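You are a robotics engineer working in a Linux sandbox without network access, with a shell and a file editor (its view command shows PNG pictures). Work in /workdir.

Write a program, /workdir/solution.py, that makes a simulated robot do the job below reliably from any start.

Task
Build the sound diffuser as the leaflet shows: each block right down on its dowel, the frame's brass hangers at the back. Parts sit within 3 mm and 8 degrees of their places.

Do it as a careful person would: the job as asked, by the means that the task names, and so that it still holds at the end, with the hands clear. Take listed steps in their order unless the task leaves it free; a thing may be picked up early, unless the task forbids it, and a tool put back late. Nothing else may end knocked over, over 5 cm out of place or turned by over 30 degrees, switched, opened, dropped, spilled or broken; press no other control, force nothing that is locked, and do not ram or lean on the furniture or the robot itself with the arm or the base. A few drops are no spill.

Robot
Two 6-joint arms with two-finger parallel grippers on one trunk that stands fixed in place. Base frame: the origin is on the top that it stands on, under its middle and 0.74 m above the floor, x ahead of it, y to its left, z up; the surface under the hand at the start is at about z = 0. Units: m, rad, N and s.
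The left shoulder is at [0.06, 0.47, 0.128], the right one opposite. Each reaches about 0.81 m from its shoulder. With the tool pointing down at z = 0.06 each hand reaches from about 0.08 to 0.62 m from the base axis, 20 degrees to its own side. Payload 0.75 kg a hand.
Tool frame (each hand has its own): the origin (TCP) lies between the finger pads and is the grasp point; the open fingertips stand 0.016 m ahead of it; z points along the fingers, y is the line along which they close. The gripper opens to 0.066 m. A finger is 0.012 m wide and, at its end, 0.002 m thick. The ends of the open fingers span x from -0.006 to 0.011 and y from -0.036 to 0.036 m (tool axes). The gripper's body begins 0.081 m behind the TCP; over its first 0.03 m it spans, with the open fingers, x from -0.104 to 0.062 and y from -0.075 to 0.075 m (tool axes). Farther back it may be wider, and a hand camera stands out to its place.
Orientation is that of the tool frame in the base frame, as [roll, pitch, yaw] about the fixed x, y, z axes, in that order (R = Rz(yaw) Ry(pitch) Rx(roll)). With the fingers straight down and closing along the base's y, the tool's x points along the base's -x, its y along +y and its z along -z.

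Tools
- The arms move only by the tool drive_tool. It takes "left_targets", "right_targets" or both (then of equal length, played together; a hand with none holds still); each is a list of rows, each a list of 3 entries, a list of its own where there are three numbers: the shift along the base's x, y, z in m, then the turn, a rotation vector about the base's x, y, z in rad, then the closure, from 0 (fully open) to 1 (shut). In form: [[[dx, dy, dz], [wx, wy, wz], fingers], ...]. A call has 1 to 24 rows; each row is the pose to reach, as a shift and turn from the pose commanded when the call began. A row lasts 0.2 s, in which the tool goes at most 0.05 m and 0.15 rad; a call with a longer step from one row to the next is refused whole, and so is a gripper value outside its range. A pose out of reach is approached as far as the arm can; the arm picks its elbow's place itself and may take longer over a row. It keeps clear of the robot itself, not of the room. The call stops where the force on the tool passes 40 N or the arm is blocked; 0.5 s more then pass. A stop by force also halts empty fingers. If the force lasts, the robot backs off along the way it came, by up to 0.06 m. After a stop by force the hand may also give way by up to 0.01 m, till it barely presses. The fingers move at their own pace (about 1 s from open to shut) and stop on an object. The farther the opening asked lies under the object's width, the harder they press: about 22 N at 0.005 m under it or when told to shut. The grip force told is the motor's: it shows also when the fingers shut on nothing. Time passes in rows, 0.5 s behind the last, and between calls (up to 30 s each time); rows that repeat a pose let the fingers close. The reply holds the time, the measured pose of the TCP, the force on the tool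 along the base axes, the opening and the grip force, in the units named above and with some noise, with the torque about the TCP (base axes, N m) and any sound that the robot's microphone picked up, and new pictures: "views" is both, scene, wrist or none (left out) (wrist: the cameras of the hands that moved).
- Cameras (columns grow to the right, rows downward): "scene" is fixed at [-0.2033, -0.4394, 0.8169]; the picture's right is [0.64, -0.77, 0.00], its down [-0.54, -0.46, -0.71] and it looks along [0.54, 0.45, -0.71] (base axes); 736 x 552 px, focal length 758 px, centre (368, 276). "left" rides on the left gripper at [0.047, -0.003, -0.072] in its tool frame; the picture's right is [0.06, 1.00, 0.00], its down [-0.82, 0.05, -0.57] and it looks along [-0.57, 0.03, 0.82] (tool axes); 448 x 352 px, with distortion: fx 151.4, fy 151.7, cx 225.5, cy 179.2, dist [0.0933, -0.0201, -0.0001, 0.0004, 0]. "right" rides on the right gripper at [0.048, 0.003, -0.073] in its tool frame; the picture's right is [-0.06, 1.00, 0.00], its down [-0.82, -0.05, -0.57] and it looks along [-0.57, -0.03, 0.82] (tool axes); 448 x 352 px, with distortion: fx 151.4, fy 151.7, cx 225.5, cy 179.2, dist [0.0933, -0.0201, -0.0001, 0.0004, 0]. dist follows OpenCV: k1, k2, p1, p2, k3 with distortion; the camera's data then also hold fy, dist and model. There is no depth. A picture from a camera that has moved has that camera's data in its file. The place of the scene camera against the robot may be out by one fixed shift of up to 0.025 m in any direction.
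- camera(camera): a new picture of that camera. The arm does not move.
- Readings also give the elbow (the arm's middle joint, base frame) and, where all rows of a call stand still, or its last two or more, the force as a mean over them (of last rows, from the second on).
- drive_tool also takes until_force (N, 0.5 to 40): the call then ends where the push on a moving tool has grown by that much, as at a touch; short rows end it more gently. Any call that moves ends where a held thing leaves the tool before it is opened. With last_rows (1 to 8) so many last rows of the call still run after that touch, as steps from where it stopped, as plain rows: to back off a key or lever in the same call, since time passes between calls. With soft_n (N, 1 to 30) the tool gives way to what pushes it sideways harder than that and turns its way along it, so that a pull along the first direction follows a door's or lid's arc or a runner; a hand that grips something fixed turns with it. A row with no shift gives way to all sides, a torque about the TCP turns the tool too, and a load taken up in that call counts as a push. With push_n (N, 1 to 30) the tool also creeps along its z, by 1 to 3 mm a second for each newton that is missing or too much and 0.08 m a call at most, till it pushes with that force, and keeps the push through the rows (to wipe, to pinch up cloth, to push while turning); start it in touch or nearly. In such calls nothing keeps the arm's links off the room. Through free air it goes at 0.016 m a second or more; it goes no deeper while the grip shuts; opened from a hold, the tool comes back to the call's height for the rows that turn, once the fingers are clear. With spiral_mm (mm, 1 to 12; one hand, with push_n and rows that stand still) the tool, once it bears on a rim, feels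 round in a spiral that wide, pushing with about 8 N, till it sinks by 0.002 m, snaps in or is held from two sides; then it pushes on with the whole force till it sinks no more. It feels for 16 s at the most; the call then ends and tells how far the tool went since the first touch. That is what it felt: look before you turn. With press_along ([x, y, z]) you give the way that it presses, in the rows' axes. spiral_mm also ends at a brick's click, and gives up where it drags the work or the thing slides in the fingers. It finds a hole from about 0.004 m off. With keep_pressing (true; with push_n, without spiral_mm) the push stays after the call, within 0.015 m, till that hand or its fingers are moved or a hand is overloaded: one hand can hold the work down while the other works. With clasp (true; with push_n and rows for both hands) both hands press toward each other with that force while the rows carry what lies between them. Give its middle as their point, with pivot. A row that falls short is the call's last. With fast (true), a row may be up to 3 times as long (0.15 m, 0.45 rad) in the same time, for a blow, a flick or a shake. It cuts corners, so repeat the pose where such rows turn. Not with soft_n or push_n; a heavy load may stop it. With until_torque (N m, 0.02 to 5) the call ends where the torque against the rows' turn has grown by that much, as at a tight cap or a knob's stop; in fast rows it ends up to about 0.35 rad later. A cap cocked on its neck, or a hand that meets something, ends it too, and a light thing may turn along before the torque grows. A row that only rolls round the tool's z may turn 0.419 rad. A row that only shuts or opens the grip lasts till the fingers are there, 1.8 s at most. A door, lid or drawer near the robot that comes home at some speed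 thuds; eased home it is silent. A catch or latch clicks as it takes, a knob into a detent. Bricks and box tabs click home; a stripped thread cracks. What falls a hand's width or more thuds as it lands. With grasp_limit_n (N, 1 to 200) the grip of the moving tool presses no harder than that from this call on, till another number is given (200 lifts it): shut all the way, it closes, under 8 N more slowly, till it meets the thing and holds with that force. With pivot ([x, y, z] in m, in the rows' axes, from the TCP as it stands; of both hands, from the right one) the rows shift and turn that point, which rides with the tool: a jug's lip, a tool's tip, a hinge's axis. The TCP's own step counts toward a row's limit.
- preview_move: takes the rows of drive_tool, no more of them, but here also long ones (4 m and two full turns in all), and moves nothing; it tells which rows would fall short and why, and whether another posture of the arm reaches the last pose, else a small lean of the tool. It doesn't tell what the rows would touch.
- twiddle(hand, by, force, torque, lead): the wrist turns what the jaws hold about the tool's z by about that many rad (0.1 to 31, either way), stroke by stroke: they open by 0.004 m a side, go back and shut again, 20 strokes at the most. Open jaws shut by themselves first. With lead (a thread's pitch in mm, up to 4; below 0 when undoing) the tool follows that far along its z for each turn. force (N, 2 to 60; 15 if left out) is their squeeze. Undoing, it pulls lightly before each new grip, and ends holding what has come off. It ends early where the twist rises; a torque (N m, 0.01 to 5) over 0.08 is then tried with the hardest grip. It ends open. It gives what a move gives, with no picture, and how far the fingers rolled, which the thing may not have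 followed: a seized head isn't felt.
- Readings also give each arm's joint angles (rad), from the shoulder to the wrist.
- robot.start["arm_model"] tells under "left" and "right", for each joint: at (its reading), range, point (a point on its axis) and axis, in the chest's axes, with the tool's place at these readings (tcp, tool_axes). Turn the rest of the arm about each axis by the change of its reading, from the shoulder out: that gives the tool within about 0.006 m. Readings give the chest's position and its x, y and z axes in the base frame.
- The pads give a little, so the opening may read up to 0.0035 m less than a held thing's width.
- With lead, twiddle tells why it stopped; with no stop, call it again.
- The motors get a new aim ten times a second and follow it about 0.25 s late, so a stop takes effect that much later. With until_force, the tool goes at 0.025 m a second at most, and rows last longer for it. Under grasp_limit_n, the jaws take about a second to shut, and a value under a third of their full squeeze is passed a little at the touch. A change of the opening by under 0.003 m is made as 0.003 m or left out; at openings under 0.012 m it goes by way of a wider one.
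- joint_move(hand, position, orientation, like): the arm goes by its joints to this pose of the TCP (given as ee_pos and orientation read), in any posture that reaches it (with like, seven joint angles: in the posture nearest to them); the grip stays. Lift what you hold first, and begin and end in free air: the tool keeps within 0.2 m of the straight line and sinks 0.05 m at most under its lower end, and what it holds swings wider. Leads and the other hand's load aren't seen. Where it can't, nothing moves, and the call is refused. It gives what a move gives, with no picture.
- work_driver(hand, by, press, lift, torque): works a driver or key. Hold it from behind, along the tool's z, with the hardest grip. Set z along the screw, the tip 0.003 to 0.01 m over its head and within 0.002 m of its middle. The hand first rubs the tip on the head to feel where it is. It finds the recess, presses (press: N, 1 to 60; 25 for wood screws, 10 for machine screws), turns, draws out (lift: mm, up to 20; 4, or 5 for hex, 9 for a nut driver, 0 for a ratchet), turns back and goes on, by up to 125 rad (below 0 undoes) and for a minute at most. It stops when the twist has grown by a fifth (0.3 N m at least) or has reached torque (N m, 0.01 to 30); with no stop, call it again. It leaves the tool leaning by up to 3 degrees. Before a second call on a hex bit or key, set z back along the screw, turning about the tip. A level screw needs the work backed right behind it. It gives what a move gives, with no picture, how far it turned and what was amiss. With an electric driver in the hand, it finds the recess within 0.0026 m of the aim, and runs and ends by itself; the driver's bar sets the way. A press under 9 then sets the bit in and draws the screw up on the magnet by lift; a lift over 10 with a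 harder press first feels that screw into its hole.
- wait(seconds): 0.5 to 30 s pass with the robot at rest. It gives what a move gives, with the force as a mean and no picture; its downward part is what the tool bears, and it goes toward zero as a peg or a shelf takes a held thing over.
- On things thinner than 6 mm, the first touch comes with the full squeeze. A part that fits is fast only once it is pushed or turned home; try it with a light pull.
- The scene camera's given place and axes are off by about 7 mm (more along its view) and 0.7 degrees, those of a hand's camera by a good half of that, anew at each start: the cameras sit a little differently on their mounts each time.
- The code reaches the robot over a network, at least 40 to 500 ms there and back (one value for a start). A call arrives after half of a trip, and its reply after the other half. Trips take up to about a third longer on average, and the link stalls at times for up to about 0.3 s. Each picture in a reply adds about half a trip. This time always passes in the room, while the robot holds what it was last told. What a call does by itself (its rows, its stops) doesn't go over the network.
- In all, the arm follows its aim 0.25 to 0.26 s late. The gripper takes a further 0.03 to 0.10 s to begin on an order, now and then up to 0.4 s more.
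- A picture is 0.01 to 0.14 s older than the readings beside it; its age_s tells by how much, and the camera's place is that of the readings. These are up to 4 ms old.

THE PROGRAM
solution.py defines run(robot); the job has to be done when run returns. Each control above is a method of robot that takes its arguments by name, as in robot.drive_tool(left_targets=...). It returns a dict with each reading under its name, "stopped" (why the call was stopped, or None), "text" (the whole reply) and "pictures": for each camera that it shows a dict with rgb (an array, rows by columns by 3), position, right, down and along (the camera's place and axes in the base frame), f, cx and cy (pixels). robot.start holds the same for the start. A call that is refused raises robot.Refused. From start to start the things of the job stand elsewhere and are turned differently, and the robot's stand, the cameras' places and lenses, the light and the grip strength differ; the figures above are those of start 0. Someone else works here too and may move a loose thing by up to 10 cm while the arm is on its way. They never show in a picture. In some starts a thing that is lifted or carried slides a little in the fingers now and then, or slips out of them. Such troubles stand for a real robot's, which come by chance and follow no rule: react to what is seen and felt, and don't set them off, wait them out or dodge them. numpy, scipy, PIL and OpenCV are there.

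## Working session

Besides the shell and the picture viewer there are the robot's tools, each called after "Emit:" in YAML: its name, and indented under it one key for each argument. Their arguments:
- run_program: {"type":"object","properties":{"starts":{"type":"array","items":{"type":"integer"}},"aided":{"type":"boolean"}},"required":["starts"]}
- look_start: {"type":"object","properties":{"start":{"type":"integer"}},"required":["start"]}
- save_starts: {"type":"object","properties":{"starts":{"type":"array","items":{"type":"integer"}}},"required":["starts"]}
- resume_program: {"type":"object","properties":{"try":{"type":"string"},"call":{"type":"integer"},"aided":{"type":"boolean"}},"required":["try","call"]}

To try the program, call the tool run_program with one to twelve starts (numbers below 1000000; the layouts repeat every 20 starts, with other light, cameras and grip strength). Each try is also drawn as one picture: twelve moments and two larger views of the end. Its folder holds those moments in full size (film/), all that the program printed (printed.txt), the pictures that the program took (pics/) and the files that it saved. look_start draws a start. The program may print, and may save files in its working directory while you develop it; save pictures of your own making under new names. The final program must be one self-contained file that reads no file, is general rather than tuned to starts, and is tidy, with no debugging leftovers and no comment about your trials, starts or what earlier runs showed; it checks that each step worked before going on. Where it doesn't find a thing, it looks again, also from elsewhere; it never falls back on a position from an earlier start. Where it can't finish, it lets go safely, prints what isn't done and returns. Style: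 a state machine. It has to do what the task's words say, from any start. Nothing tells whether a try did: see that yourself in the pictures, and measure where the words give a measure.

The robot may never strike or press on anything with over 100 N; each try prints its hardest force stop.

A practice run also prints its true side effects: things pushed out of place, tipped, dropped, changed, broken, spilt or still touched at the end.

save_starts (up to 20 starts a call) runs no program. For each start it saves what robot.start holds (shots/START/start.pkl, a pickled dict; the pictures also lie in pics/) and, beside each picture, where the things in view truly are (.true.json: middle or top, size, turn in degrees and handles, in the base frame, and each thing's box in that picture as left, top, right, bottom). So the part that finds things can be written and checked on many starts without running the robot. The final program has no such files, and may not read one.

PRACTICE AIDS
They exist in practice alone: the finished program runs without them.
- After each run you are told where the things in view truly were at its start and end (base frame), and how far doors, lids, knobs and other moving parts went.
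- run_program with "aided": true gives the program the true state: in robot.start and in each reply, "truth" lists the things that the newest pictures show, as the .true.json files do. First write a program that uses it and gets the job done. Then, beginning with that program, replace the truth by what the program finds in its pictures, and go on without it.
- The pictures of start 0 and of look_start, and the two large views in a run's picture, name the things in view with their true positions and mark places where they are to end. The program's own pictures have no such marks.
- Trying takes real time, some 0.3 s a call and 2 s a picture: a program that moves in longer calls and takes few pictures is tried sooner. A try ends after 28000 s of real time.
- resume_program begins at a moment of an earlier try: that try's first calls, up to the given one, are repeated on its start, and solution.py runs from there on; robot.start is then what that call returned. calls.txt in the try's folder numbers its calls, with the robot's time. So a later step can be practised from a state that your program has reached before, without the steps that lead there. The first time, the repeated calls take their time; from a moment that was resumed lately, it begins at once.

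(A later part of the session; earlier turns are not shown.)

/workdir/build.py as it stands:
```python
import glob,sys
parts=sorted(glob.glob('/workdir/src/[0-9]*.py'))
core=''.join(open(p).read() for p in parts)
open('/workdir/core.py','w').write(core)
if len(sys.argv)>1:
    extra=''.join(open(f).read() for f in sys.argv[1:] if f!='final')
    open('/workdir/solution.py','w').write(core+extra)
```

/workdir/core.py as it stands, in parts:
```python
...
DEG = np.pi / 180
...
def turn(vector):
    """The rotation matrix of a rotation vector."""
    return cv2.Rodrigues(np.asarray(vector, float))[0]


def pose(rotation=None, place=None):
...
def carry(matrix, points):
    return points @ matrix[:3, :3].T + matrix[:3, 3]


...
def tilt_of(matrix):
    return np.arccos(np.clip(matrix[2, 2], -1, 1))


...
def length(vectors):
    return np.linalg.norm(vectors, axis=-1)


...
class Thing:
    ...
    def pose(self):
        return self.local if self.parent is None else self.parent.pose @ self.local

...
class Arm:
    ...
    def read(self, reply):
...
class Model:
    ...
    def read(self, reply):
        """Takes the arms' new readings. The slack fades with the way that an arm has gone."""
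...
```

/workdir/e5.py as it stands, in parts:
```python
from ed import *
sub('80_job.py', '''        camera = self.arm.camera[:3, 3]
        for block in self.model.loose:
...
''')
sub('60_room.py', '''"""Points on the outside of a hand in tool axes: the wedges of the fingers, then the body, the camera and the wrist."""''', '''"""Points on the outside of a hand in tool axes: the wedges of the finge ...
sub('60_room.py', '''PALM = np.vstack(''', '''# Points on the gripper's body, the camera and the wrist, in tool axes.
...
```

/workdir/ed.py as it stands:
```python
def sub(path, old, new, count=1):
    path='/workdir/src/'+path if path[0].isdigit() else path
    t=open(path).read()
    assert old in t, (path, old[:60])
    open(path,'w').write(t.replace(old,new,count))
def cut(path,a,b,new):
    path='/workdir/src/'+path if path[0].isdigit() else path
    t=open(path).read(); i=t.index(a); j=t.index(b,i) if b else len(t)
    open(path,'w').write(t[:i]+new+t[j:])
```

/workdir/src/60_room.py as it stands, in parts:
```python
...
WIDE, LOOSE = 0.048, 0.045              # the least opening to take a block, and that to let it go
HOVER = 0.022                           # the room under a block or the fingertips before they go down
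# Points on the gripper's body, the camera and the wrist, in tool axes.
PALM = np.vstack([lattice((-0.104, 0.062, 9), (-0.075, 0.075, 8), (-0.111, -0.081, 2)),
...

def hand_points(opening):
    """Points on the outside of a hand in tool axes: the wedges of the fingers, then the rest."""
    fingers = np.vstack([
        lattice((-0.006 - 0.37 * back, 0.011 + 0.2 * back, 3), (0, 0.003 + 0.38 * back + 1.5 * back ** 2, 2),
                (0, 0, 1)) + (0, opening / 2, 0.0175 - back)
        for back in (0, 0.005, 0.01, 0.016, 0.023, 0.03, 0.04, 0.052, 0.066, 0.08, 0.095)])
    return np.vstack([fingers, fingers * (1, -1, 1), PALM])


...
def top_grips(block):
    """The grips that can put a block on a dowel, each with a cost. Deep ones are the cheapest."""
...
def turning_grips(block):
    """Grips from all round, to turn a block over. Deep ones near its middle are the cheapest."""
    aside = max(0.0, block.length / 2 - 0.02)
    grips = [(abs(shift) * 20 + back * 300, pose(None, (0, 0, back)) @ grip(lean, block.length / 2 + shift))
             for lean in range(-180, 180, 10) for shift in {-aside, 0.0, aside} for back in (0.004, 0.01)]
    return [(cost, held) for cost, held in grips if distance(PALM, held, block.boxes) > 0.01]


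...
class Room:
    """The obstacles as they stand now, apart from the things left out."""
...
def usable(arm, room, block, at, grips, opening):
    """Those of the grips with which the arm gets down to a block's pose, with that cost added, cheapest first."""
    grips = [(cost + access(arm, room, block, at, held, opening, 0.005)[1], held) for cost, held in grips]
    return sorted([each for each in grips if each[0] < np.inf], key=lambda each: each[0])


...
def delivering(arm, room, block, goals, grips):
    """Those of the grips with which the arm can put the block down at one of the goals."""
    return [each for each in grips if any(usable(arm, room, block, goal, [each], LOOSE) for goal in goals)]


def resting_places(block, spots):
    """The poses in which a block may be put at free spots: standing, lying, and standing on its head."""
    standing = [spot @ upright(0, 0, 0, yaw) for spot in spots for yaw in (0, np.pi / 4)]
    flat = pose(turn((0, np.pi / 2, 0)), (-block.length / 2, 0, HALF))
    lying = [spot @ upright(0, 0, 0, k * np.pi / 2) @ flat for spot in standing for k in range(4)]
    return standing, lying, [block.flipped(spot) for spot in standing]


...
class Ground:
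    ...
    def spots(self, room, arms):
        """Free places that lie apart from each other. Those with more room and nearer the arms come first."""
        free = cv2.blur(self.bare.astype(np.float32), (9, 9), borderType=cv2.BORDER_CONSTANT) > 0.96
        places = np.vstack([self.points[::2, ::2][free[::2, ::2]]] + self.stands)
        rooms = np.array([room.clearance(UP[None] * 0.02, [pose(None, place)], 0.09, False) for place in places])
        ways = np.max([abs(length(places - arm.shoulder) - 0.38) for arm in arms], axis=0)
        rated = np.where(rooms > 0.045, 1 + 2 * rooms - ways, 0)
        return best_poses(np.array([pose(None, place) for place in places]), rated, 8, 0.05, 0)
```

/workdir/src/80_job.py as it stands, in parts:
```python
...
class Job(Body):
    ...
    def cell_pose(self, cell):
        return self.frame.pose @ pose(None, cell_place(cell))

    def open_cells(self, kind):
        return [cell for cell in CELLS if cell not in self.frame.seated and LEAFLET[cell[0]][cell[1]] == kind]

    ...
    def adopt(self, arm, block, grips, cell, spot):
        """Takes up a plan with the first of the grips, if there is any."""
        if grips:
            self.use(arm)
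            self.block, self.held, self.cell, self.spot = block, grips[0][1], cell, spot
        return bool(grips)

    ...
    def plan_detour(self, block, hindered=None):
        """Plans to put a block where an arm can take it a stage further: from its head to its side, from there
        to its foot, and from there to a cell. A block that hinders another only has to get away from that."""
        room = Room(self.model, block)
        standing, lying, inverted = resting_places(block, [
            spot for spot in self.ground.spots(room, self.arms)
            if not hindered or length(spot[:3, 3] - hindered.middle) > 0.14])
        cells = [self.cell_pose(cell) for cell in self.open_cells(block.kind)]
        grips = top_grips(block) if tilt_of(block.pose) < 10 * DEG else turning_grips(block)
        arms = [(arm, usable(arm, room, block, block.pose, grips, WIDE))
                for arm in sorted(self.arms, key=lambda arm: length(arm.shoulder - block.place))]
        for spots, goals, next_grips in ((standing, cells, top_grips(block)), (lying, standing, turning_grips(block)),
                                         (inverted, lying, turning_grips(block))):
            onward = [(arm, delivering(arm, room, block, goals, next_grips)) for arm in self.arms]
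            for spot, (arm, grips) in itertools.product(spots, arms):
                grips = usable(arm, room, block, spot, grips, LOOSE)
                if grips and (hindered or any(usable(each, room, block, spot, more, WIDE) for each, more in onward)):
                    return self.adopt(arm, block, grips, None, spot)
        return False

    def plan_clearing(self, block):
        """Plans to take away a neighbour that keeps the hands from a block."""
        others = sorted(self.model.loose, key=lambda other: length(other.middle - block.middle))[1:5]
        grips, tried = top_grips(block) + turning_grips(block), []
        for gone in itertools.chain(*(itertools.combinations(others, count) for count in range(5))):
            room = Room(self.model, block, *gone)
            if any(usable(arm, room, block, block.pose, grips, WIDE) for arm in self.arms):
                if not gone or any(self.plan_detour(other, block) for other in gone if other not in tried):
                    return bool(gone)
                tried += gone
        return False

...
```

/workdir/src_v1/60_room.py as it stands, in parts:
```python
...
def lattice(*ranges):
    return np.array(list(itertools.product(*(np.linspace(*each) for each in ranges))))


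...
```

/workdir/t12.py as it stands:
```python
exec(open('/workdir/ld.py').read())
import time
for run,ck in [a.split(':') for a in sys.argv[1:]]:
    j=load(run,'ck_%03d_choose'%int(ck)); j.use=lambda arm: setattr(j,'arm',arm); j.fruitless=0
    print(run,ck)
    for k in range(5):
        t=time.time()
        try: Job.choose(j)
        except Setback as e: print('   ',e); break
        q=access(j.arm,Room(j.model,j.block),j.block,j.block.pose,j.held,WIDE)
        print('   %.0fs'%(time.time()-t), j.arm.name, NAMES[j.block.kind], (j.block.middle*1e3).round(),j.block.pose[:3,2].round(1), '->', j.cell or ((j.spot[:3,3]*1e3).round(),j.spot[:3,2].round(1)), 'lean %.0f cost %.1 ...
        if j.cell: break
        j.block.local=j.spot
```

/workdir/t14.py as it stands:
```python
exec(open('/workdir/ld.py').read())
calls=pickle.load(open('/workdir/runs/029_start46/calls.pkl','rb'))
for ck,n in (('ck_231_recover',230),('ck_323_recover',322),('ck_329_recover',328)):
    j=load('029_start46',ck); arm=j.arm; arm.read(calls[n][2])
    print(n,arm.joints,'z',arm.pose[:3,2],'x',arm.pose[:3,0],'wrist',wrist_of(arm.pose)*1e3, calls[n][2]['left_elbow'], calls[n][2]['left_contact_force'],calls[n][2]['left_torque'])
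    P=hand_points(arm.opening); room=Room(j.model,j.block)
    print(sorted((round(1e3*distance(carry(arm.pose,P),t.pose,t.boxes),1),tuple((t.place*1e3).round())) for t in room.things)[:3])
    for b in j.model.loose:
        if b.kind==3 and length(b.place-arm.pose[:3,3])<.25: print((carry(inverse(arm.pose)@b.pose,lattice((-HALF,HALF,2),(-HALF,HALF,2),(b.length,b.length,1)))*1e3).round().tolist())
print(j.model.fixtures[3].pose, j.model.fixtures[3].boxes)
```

View /workdir/v/s.jpg

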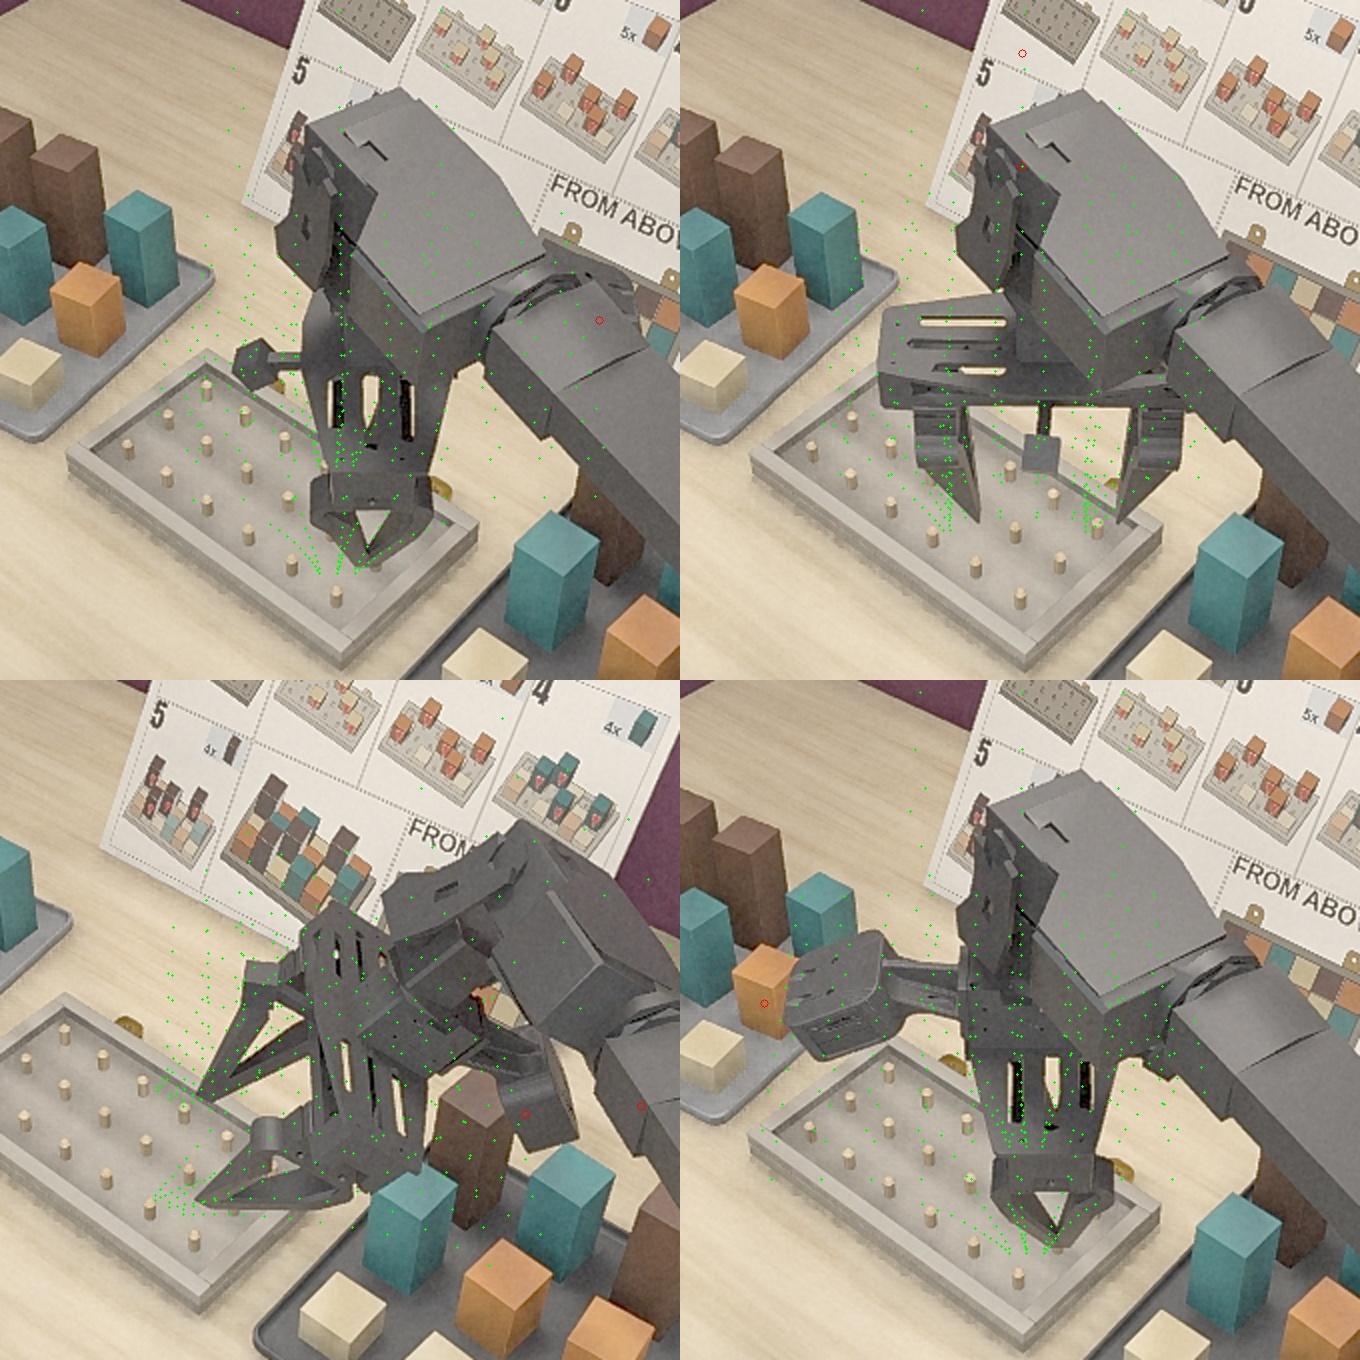

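```bash
cd /workdir && cat > /tmp/e.py <<'EOF'
from ed import *
cut('60_room.py', "# Points on the gripper's body", "def hand_points", '''# Points in tool axes on the gripper's body, the box on its back, the camera and the wrist.
PALM = np.vstack([lattice((-0.104, 0.062, 9), (-0.075, 0.075, 8), (-0.111, -0.081, 2)),
                  carry(pose(turn((0, 25 * DEG, 0)), (-0.0825, 0, -0.105)),
                        lattice((-0.028, 0.02, 3), (-0.024, 0.024, 3), (-0.04, 0, 4))),
                  carry(pose(turn((0, -35 * DEG, 0)), (0.047, 0, -0.072)),
                        lattice((-0.014, 0.014, 3), (-0.014, 0.014, 3), (-0.02, 0.004, 2))),
                  lattice((-0.04, 0.04, 3), (-0.04, 0.04, 3), (-0.24, -0.15, 3))])


''')
cut('80_job.py', "        room = Room(self.model, block)\n        standing, lying, inverted", "    def plan_clearing", '''        room = Room(self.model, block)
        spots = [spot for arms in (self.arms, self.arms[:1], self.arms[1:]) for spot in self.ground.spots(room, arms)
                 if not hindered or length(spot[:3, 3] - hindered.middle) > 0.14]
        grips = top_grips(block) if tilt_of(block.pose) < 10 * DEG else turning_grips(block)
        taking = [(arm, usable(arm, room, block, block.pose, grips, WIDE))
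                  for arm in sorted(self.arms, key=lambda arm: length(arm.shoulder - block.place))]
        if not any(grips for _, grips in taking):
            return False
        goals = [self.cell_pose(cell) for cell in self.open_cells(block.kind)]
        for places, next_grips in zip(resting_places(block, spots), (top_grips, turning_grips, turning_grips)):
            onward = [(arm, delivering(arm, room, block, goals, next_grips(block))) for arm in self.arms]
            goals = []
            for spot in places:
                if hindered or any(usable(arm, room, block, spot, grips, WIDE) for arm, grips in onward):
                    goals.append(spot)
                    if any(self.adopt(arm, block, usable(arm, room, block, spot, grips, LOOSE), None, spot)
                           for arm, grips in taking):
                        return True
        return False

''')
sub('60_room.py', "for place in places]), rated, 8, 0.05, 0)", "for place in places]), rated, 6, 0.06, 0)")
EOF
python3 -c "exec(open('/tmp/e.py').read())" && python3 build.py && sed -i 's/        j.block.local=j.spot/        j.block.local=j.spot; j.model.lose(j.block) if 0 else 0/' t12.py && cat >> t14.py <<'EOF'
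EOF
python3 t14.py | grep -v "^\[\[" | cut -c1-150 | head -6; (python3 t12.py 029_start36:185 029_start36:209 029_start46:205 029_start46:228 029_start46:314 029_start46:403 > /tmp/a.txt 2>&1 &); python3 t12.py 028_start35:106 028_start35:120 028_start40:79 028_start41:524 028_start39:88 027_start36:40; sleep 25; cat /tmp/a.txt
```

```text
230 [0.74 0.17 1.99 0.88 0.62 1.68] z [ 0.04 -0.66 -0.75] x [-0.01 -0.76  0.66] wrist [327.14 231.95 248.78] [0.1411, 0.396, 0.4139] [0.4, 0.5, 30.8] 
[(np.float64(-0.8), (np.float64(298.0), np.float64(281.0), np.float64(3.0))), (np.float64(32.1), (np.float64(227.0), np.float64(281.0), np.float64(3.0
322 [0.78 0.22 1.94 0.57 0.65 1.96] z [ 0.02 -0.5  -0.86] x [-0.   -0.86  0.5 ] wrist [329.4 210.  241.8] [0.1491, 0.382, 0.4071] [0.7, -1.3, 15.8] [2
[(np.float64(1.7), (np.float64(298.0), np.float64(281.0), np.float64(3.0))), (np.float64(51.4), (np.float64(455.0), np.float64(105.0), np.float64(-22.
328 [0.78 0.23 1.93 0.56 0.66 1.98] z [ 0.01 -0.49 -0.87] x [ 0.   -0.87  0.49] wrist [330.71 208.93 241.25] [0.1501, 0.381, 0.407] [1.4, -0.9, 12.7] 
[(np.float64(1.4), (np.float64(298.0), np.float64(281.0), np.float64(3.0))), (np.float64(50.9), (np.float64(455.0), np.float64(105.0), np.float64(-22.
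028_start35 106
   14s left short [249. 306.  20.] [ 0. -0. -1.] -> (array([121., 109.,  19.]), array([-0.7,  0.7,  0. ])) lean 140 cost 3.8
   4s left short [110. 120.  19.] [-0.7  0.7  0. ] -> (array([150.,  60.,   0.]), array([0., 0., 1.])) lean 40 cost 2.7
   0s right short [150.  60.  15.] [0. 0. 1.] -> (0, 3) lean 22 cost 0.1
028_start35 120
   14s left short [130.   0.  19.] [-0. -1.  0.] -> (array([150.,  75.,  19.]), array([-0., -1.,  0.])) lean 90 cost 1.4
   4s left short [150.  60.  19.] [-0. -1.  0.] -> (array([150.,  60.,   0.]), array([0., 0., 1.])) lean 50 cost 1.7
   0s right short [150.  60.  15.] [0. 0. 1.] -> (0, 3) lean 22 cost 0.6
028_start40 79
   17s left short [ 295. -115.   26.] [-0.   0.2 -1. ] -> (array([221., -29.,  19.]), array([-0.7, -0.7,  0. ])) lean 120 cost 4.4
   1s right short [ 260. -148.   20.] [ 0. -0.  1.] -> (1, 4) lean 15 cost 0.3
028_start41 524
   5s left extra long [130.   0.  20.] [-0.  1.  0.] -> (array([130.,   0.,   0.]), array([0., 0., 1.])) lean 60 cost 1.5
   1s left extra long [130.   0.  52.] [0. 0. 1.] -> (1, 2) lean 0 cost 2.1
028_start39 88
   19s right short [284. -44.  22.] [-0.  -0.4 -0.9] -> (array([130.,   0.,  30.]), array([ 0., -0., -1.])) lean 160 cost 0.8
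   13s right short [130.  -0.  15.] [ 0. -0. -1.] -> (array([101., 129.,  19.]), array([-0.7,  0.7,  0. ])) lean 140 cost 2.1
   3s left short [ 90. 140.  19.] [-0.7  0.7  0. ] -> (array([130.,  80.,   0.]), array([0., 0., 1.])) lean 50 cost 1.8
   0s right short [130.  80.  15.] [0. 0. 1.] -> (0, 3) lean 30 cost 0.7
027_start36 40
   16s left short [271. -54.  43.] [ 0.9 -0.3  0.1] -> (array([95., 80., 19.]), array([1., 0., 0.])) lean 80 cost 1.8
   1s left short [192. 322.  18.] [ 0. -0.  1.] -> (1, 0) lean 15 cost 1.3
029_start36 185
   34s left medium [136. 163.  28.] [-0. -0. -1.] -> (array([109.,  81.,  19.]), array([-0.7,  0.7,  0. ])) lean 130 cost 2.7
   6s left medium [ 90. 100.  19.] [-0.7  0.7  0. ] -> (array([110.,  80.,   0.]), array([0., 0., 1.])) lean 50 cost 1.8
   1s left medium [110.  80.  28.] [0. 0. 1.] -> (1, 3) lean 22 cost 0.6
029_start36 209
   36s right medium [109. -59.  28.] [ 0. -0. -1.] -> (array([ 411., -439.,   19.]), array([0.7, 0.7, 0. ])) lean 130 cost 2.0
   4s right medium [ 430. -420.   19.] [0.7 0.7 0. ] -> (array([110., -60.,   0.]), array([0., 0., 1.])) lean 50 cost 1.2
   1s right medium [110. -60.  28.] [0. 0. 1.] -> (1, 3) lean 22 cost 0.6
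029_start46 205
   6s left long [294. 210.  44.] [-0. -0.  1.] -> (array([330.,   0.,   0.]), array([0., 0., 1.])) lean 15 cost 0.4
   23s left medium [222. 209.  23.] [0. 1. 0.] -> (array([330.,  72.,  19.]), array([0., 1., 0.])) lean 100 cost 0.2
   6s left medium [330. 100.  19.] [0. 1. 0.] -> (array([155., 214.,   4.]), array([0., 0., 1.])) lean 40 cost 2.6
   1s left medium [155. 214.  32.] [0. 0. 1.] -> (1, 3) lean 15 cost 0.2
029_start46 228
   6s left medium [330.  99.  20.] [-0.  1.  0.] -> (array([155., 214.,   4.]), array([0., 0., 1.])) lean 40 cost 2.3
   1s left medium [155. 214.  32.] [0. 0. 1.] -> (1, 3) lean 15 cost 0.2
029_start46 314
   7s left long [ 200. -130.   40.] [-0.   0.8  0.6] -> (array([330., 100.,   0.]), array([0., 0., 1.])) lean 30 cost 2.7
   1s left long [330. 100.  40.] [0. 0. 1.] -> (0, 2) lean 0 cost 0.1
```

```bash
cd /workdir && python3 build.py dev.py cfg0.py && wc -l solution.py src/* && ls runs | tail -8
```

```text
  2388 solution.py
   127 src/00_head.py
   192 src/10_things.py
   192 src/20_picture.py
   226 src/30_arm.py
   244 src/40_filter.py
   318 src/50_search.py
   230 src/60_room.py
   174 src/70_body.py
   534 src/80_job.py
  4625 total
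028_start42
029_start35
029_start36
029_start40
029_start41
029_start43
029_start46
030_start0
```

Emit:
run_program:
  starts: [46,50,53,56,47,49]
  aided: true

```text
start 46: the program ran to its end; ended at 841 s after 328 calls; force stops 0; side effects: none; picture: runs/031_start46/film.png
truly, at the start (base frame, m): diffuser frame middle [0.201, 0.015, 0.016], turned -84.0 degrees; extra long block middle [0.294, 0.369, 0.057], turned 80.0 degrees; extra long block middle [0.312, -0.198, 0.057], turned 57.0 degrees; extra long block middle [0.301, 0.283, 0.057], turned -89.0 degrees; long block middle [0.302, -0.27, 0.044], turned -95.0 degrees; long block middle [0.297, 0.212, 0.044], turned -97.0 degrees; extra long block middle [0.301, -0.338, 0.057], turned -92.0 degrees; medium block middle [0.234, 0.353, 0.032], turned -95.0 degrees; long block middle [0.231, -0.199, 0.044], turned -93.0 degrees; long block middle [0.23, 0.283, 0.044], turned -98.0 degrees; medium block middle [0.229, -0.272, 0.032], turned -95.0 degrees; medium block middle [0.228, 0.213, 0.032], turned -88.0 degrees; medium block middle [0.23, -0.34, 0.032], turned -87.0 degrees; medium block middle [0.161, 0.355, 0.032], turned -96.0 degrees; short block middle [0.161, -0.2, 0.019], turned -91.0 degrees; short block middle [0.159, 0.287, 0.019], turned -88.0 degrees
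truly, at the end (base frame, m): diffuser frame middle [0.202, 0.015, 0.016], turned -84.0 degrees; extra long block middle [0.218, 0.115, 0.068], turned 6.0 degrees; extra long block middle [0.187, 0.033, 0.068], turned 97.0 degrees; extra long block middle [0.144, 0.067, 0.068], turned 96.0 degrees; long block middle [0.151, -0.01, 0.055], turned -84.0 degrees; long block middle [0.226, 0.036, 0.055], turned -83.0 degrees; extra long block middle [0.233, -0.041, 0.068], turned 6.0 degrees; medium block middle [0.19, -0.006, 0.043], turned 96.0 degrees; long block middle [0.199, -0.084, 0.055], turned -84.0 degrees; long block middle [0.183, 0.072, 0.055], turned -83.0 degrees; medium block middle [0.238, -0.081, 0.043], turned -84.0 degrees; medium block middle [0.222, 0.076, 0.043], turned -84.0 degrees; medium block middle [0.156, -0.05, 0.043], turned 6.0 degrees; medium block middle [0.14, 0.107, 0.043], turned -84.0 degrees; short block middle [0.194, -0.045, 0.03], turned 6.0 degrees; short block middle [0.148, 0.028, 0.03], turned 96.0 degrees
Setback: the block is not where it seemed to be
The diffuser is built.
seated 18 calls 328

start 50: the program ran to its end; ended at 728 s after 340 calls; force stops 0; side effects: none; picture: runs/031_start50/film.png
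truly, at the start (base frame, m): diffuser frame middle [0.288, 0.112, 0.016], turned 97.0 degrees; extra long block middle [0.391, 0.461, 0.057], turned -86.0 degrees; extra long block middle [0.392, -0.095, 0.057], turned -94.0 degrees; extra long block middle [0.394, 0.392, 0.057], turned -84.0 degrees; long block middle [0.396, -0.165, 0.044], turned -94.0 degrees; long block middle [0.397, 0.321, 0.044], turned -91.0 degrees; extra long block middle [0.397, -0.233, 0.057], turned -90.0 degrees; medium block middle [0.32, 0.456, 0.032], turned -90.0 degrees; long block middle [0.323, -0.096, 0.044], turned -91.0 degrees; long block middle [0.323, 0.385, 0.044], turned -92.0 degrees; medium block middle [0.323, -0.168, 0.032], turned -94.0 degrees; medium block middle [0.329, 0.316, 0.032], turned -83.0 degrees; medium block middle [0.326, -0.237, 0.032], turned -86.0 degrees; medium block middle [0.248, 0.45, 0.032], turned -91.0 degrees; short block middle [0.254, -0.098, 0.019], turned -90.0 degrees; short block middle [0.252, 0.382, 0.019], turned -83.0 degrees
truly, at the end (base frame, m): diffuser frame middle [0.312, 0.116, 0.016], turned -89.0 degrees; extra long block middle [0.338, 0.214, 0.068], turned -89.0 degrees; extra long block middle [0.339, 0.057, 0.068], turned -90.0 degrees; extra long block middle [0.26, 0.174, 0.068], turned -89.0 degrees; long block middle [0.261, 0.096, 0.055], turned -90.0 degrees; long block middle [0.338, 0.136, 0.055], turned -89.0 degrees; extra long block middle [0.299, 0.135, 0.068], turned 1.0 degrees; medium block middle [0.338, 0.174, 0.043], turned -89.0 degrees; long block middle [0.3, 0.017, 0.055], turned -89.0 degrees; long block middle [0.299, 0.175, 0.055], turned -90.0 degrees; medium block middle [0.34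, 0.018, 0.043], turned 1.0 degrees; medium block middle [0.3, 0.096, 0.043], turned -180.0 degrees; medium block middle [0.261, 0.056, 0.043], turned 1.0 degrees; medium block middle [0.259, 0.213, 0.043], turned -90.0 degrees; short block middle [0.261, 0.017, 0.03], turned 1.0 degrees; short block middle [0.299, 0.213, 0.03], turned -179.0 degrees
Setback: the left arm was stopped: stopped in row 4 (left hand): the held thing left the tool; the commanded pose is now the measured one
The diffuser is built.
seated 18 calls 340

start 53: the program ran to its end; ended at 712 s after 327 calls; force stops 0; side effects: none; picture: runs/031_start53/film.png
truly, at the start (base frame, m): diffuser frame middle [0.26, 0.127, 0.016], turned -100.0 degrees; extra long block middle [0.348, 0.478, 0.057], turned -89.0 degrees; extra long block middle [0.347, -0.079, 0.057], turned -94.0 degrees; extra long block middle [0.347, 0.409, 0.057], turned -88.0 degrees; long block middle [0.351, -0.148, 0.044], turned -94.0 degrees; long block middle [0.345, 0.337, 0.044], turned -95.0 degrees; extra long block middle [0.352, -0.217, 0.057], turned -90.0 degrees; medium block middle [0.278, 0.477, 0.032], turned -93.0 degrees; long block middle [0.278, -0.08, 0.044], turned -91.0 degrees; long block middle [0.276, 0.406, 0.044], turned -96.0 degrees; medium block middle [0.278, -0.152, 0.032], turned -94.0 degrees; medium block middle [0.277, 0.336, 0.032], turned -86.0 degrees; medium block middle [0.281, -0.221, 0.032], turned -85.0 degrees; medium block middle [0.205, 0.476, 0.032], turned -94.0 degrees; short block middle [0.208, -0.082, 0.019], turned -90.0 degrees; short block middle [0.205, 0.408, 0.019], turned -86.0 degrees
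truly, at the end (base frame, m): diffuser frame middle [0.26, 0.127, 0.016], turned -100.0 degrees; extra long block middle [0.22, 0.194, 0.068], turned -100.0 degrees; extra long block middle [0.275, 0.064, 0.068], turned -101.0 degrees; extra long block middle [0.304, 0.218, 0.068], turned -100.0 degrees; long block middle [0.205, 0.117, 0.055], turned -100.0 degrees; long block middle [0.29, 0.141, 0.055], turned 80.0 degrees; extra long block middle [0.251, 0.148, 0.068], turned 170.0 degrees; medium block middle [0.244, 0.11, 0.043], turned 170.0 degrees; long block middle [0.23, 0.033, 0.055], turned -10.0 degrees; long block middle [0.259, 0.187, 0.055], turned -100.0 degrees; medium block middle [0.268, 0.025, 0.043], turned -101.0 degrees; medium block middle [0.297, 0.18, 0.043], turned -101.0 degrees; medium block middle [0.198, 0.078, 0.043], turned -10.0 degrees; medium block middle [0.227, 0.233, 0.043], turned -101.0 degrees; short block middle [0.191, 0.04, 0.03], turned -10.0 degrees; short block middle [0.266, 0.225, 0.03], turned 169.0 degrees
Setback: the right arm was stopped: stopped in row 10 (right hand): the held thing left the tool; the commanded pose is now the measured one
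The diffuser is built.
seated 18 calls 327

start 56: the program ran to its end; ended at 768 s after 308 calls; force stops 0; side effects: none; picture: runs/031_start56/film.png
truly, at the start (base frame, m): diffuser frame middle [0.261, 0.051, 0.016], turned -85.0 degrees; extra long block middle [0.334, 0.396, 0.057], turned -88.0 degrees; extra long block middle [0.349, -0.151, 0.057], turned -95.0 degrees; extra long block middle [0.335, 0.327, 0.057], turned -86.0 degrees; long block middle [0.352, -0.22, 0.044], turned -95.0 degrees; long block middle [0.335, 0.256, 0.044], turned -94.0 degrees; extra long block middle [0.34, -0.283, 0.057], turned -52.0 degrees; medium block middle [0.264, 0.393, 0.032], turned -92.0 degrees; long block middle [0.273, -0.139, 0.044], turned 14.0 degrees; long block middle [0.264, 0.322, 0.044], turned -95.0 degrees; medium block middle [0.279, -0.222, 0.032], turned -95.0 degrees; medium block middle [0.257, 0.241, 0.032], turned -129.0 degrees; medium block middle [0.28, -0.29, 0.032], turned -87.0 degrees; medium block middle [0.191, 0.39, 0.032], turned -93.0 degrees; short block middle [0.211, -0.15, 0.019], turned -91.0 degrees; short block middle [0.193, 0.322, 0.019], turned -85.0 degrees
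truly, at the end (base frame, m): diffuser frame middle [0.261, 0.051, 0.016], turned -85.0 degrees; extra long block middle [0.278, 0.151, 0.068], turned -175.0 degrees; extra long block middle [0.246, 0.07, 0.068], turned -85.0 degrees; extra long block middle [0.204, 0.105, 0.068], turned -85.0 degrees; long block middle [0.211, 0.027, 0.055], turned -85.0 degrees; long block middle [0.286, 0.073, 0.055], turned -85.0 degrees; extra long block middle [0.293, -0.005, 0.068], turned 5.0 degrees; medium block middle [0.25, 0.03, 0.043], turned -175.0 degrees; long block middle [0.258, -0.047, 0.055], turned 6.0 degrees; long block middle [0.243, 0.109, 0.055], turned -85.0 degrees; medium block middle [0.296, -0.044, 0.043], turned 5.0 degrees; medium block middle [0.282, 0.112, 0.043], turned 96.0 degrees; medium block middle [0.215, -0.012, 0.043], turned 5.0 degrees; medium block middle [0.201, 0.144, 0.043], turned -85.0 degrees; short block middle [0.29, 0.034, 0.03], turned 6.0 degrees; short block middle [0.24, 0.148, 0.03], turned -175.0 degrees
Setback: the left arm was stopped: stopped in row 12 (left hand): the held thing left the tool; the commanded pose is now the measured one
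The diffuser is built.
seated 18 calls 308

start 47: the program ran to its end; ended at 715 s after 332 calls; force stops 0; side effects: none; picture: runs/031_start47/film.png
truly, at the start (base frame, m): diffuser frame middle [0.328, 0.106, 0.016], turned -87.0 degrees; extra long block middle [0.392, 0.451, 0.057], turned -87.0 degrees; extra long block middle [0.399, -0.1, 0.057], turned -95.0 degrees; extra long block middle [0.394, 0.382, 0.057], turned -85.0 degrees; long block middle [0.402, -0.17, 0.044], turned -95.0 degrees; long block middle [0.395, 0.31, 0.044], turned -93.0 degrees; extra long block middle [0.389, -0.25, 0.057], turned -112.0 degrees; medium block middle [0.336, 0.448, 0.032], turned 92.0 degrees; long block middle [0.331, -0.099, 0.044], turned -93.0 degrees; long block middle [0.323, 0.376, 0.044], turned -94.0 degrees; medium block middle [0.329, -0.172, 0.032], turned -95.0 degrees; medium block middle [0.327, 0.307, 0.032], turned -84.0 degrees; medium block middle [0.325, -0.252, 0.032], turned 176.0 degrees; medium block middle [0.249, 0.443, 0.032], turned -92.0 degrees; short block middle [0.261, -0.1, 0.019], turned -91.0 degrees; short block middle [0.252, 0.375, 0.019], turned -84.0 degrees
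truly, at the end (base frame, m): diffuser frame middle [0.328, 0.106, 0.016], turned -87.0 degrees; extra long block middle [0.349, 0.206, 0.068], turned -87.0 degrees; extra long block middle [0.314, 0.125, 0.068], turned -87.0 degrees; extra long block middle [0.273, 0.162, 0.068], turned -87.0 degrees; long block middle [0.277, 0.084, 0.055], turned -86.0 degrees; long block middle [0.354, 0.127, 0.055], turned -86.0 degrees; extra long block middle [0.358, 0.05, 0.068], turned -87.0 degrees; medium block middle [0.317, 0.086, 0.043], turned 3.0 degrees; long block middle [0.321, 0.008, 0.055], turned -86.0 degrees; long block middle [0.312, 0.165, 0.055], turned -87.0 degrees; medium block middle [0.28, 0.044, 0.043], turned 4.0 degrees; medium block middle [0.351, 0.167, 0.043], turned -87.0 degrees; medium block middle [0.36, 0.01, 0.043], turned -86.0 degrees; medium block middle [0.27, 0.201, 0.043], turned -87.0 degrees; short block middle [0.319, 0.047, 0.03], turned 4.0 degrees; short block middle [0.31, 0.203, 0.03], turned -177.0 degrees
Setback: the left arm was stopped: stopped in row 1 (left hand): the held thing left the tool; the commanded pose is now the measured one
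The diffuser is built.
seated 18 calls 332

start 49: the program ran to its end; ended at 775 s after 313 calls; force stops 0; side effects: none; picture: runs/031_start49/film.png
truly, at the start (base frame, m): diffuser frame middle [0.322, 0.102, 0.016], turned -92.0 degrees; extra long block middle [0.387, 0.463, 0.057], turned -84.0 degrees; extra long block middle [0.399, -0.1, 0.057], turned -95.0 degrees; extra long block middle [0.392, 0.394, 0.057], turned -83.0 degrees; long block middle [0.402, -0.17, 0.044], turned -95.0 degrees; long block middle [0.396, 0.323, 0.044], turned -90.0 degrees; extra long block middle [0.401, -0.238, 0.057], turned -92.0 degrees; medium block middle [0.317, 0.456, 0.032], turned -89.0 degrees; long block middle [0.317, -0.101, 0.044], turned 7.0 degrees; long block middle [0.321, 0.386, 0.044], turned -91.0 degrees; medium block middle [0.329, -0.172, 0.032], turned -95.0 degrees; medium block middle [0.328, 0.316, 0.032], turned -82.0 degrees; medium block middle [0.336, -0.255, 0.032], turned 73.0 degrees; medium block middle [0.245, 0.449, 0.032], turned -90.0 degrees; short block middle [0.261, -0.1, 0.019], turned -91.0 degrees; short block middle [0.25, 0.381, 0.019], turned -81.0 degrees
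truly, at the end (base frame, m): diffuser frame middle [0.322, 0.102, 0.016], turned -92.0 degrees; extra long block middle [0.353, 0.199, 0.068], turned -93.0 degrees; extra long block middle [0.31, 0.122, 0.068], turned -92.0 degrees; extra long block middle [0.273, 0.163, 0.068], turned -92.0 degrees; long block middle [0.269, 0.085, 0.055], turned -92.0 degrees; long block middle [0.349, 0.12, 0.055], turned -92.0 degrees; extra long block middle [0.346, 0.042, 0.068], turned -3.0 degrees; medium block middle [0.351, 0.16, 0.043], turned -92.0 degrees; long block middle [0.305, 0.005, 0.055], turned -92.0 degrees; long block middle [0.312, 0.162, 0.055], turned -92.0 degrees; medium block middle [0.344, 0.003, 0.043], turned 177.0 degrees; medium block middle [0.309, 0.083, 0.043], turned 178.0 degrees; medium block middle [0.268, 0.045, 0.043], turned 178.0 degrees; medium block middle [0.274, 0.202, 0.043], turned -92.0 degrees; short block middle [0.348, 0.082, 0.03], turned -2.0 degrees; short block middle [0.313, 0.2, 0.03], turned 178.0 degrees
The diffuser is built.
seated 18 calls 313
```

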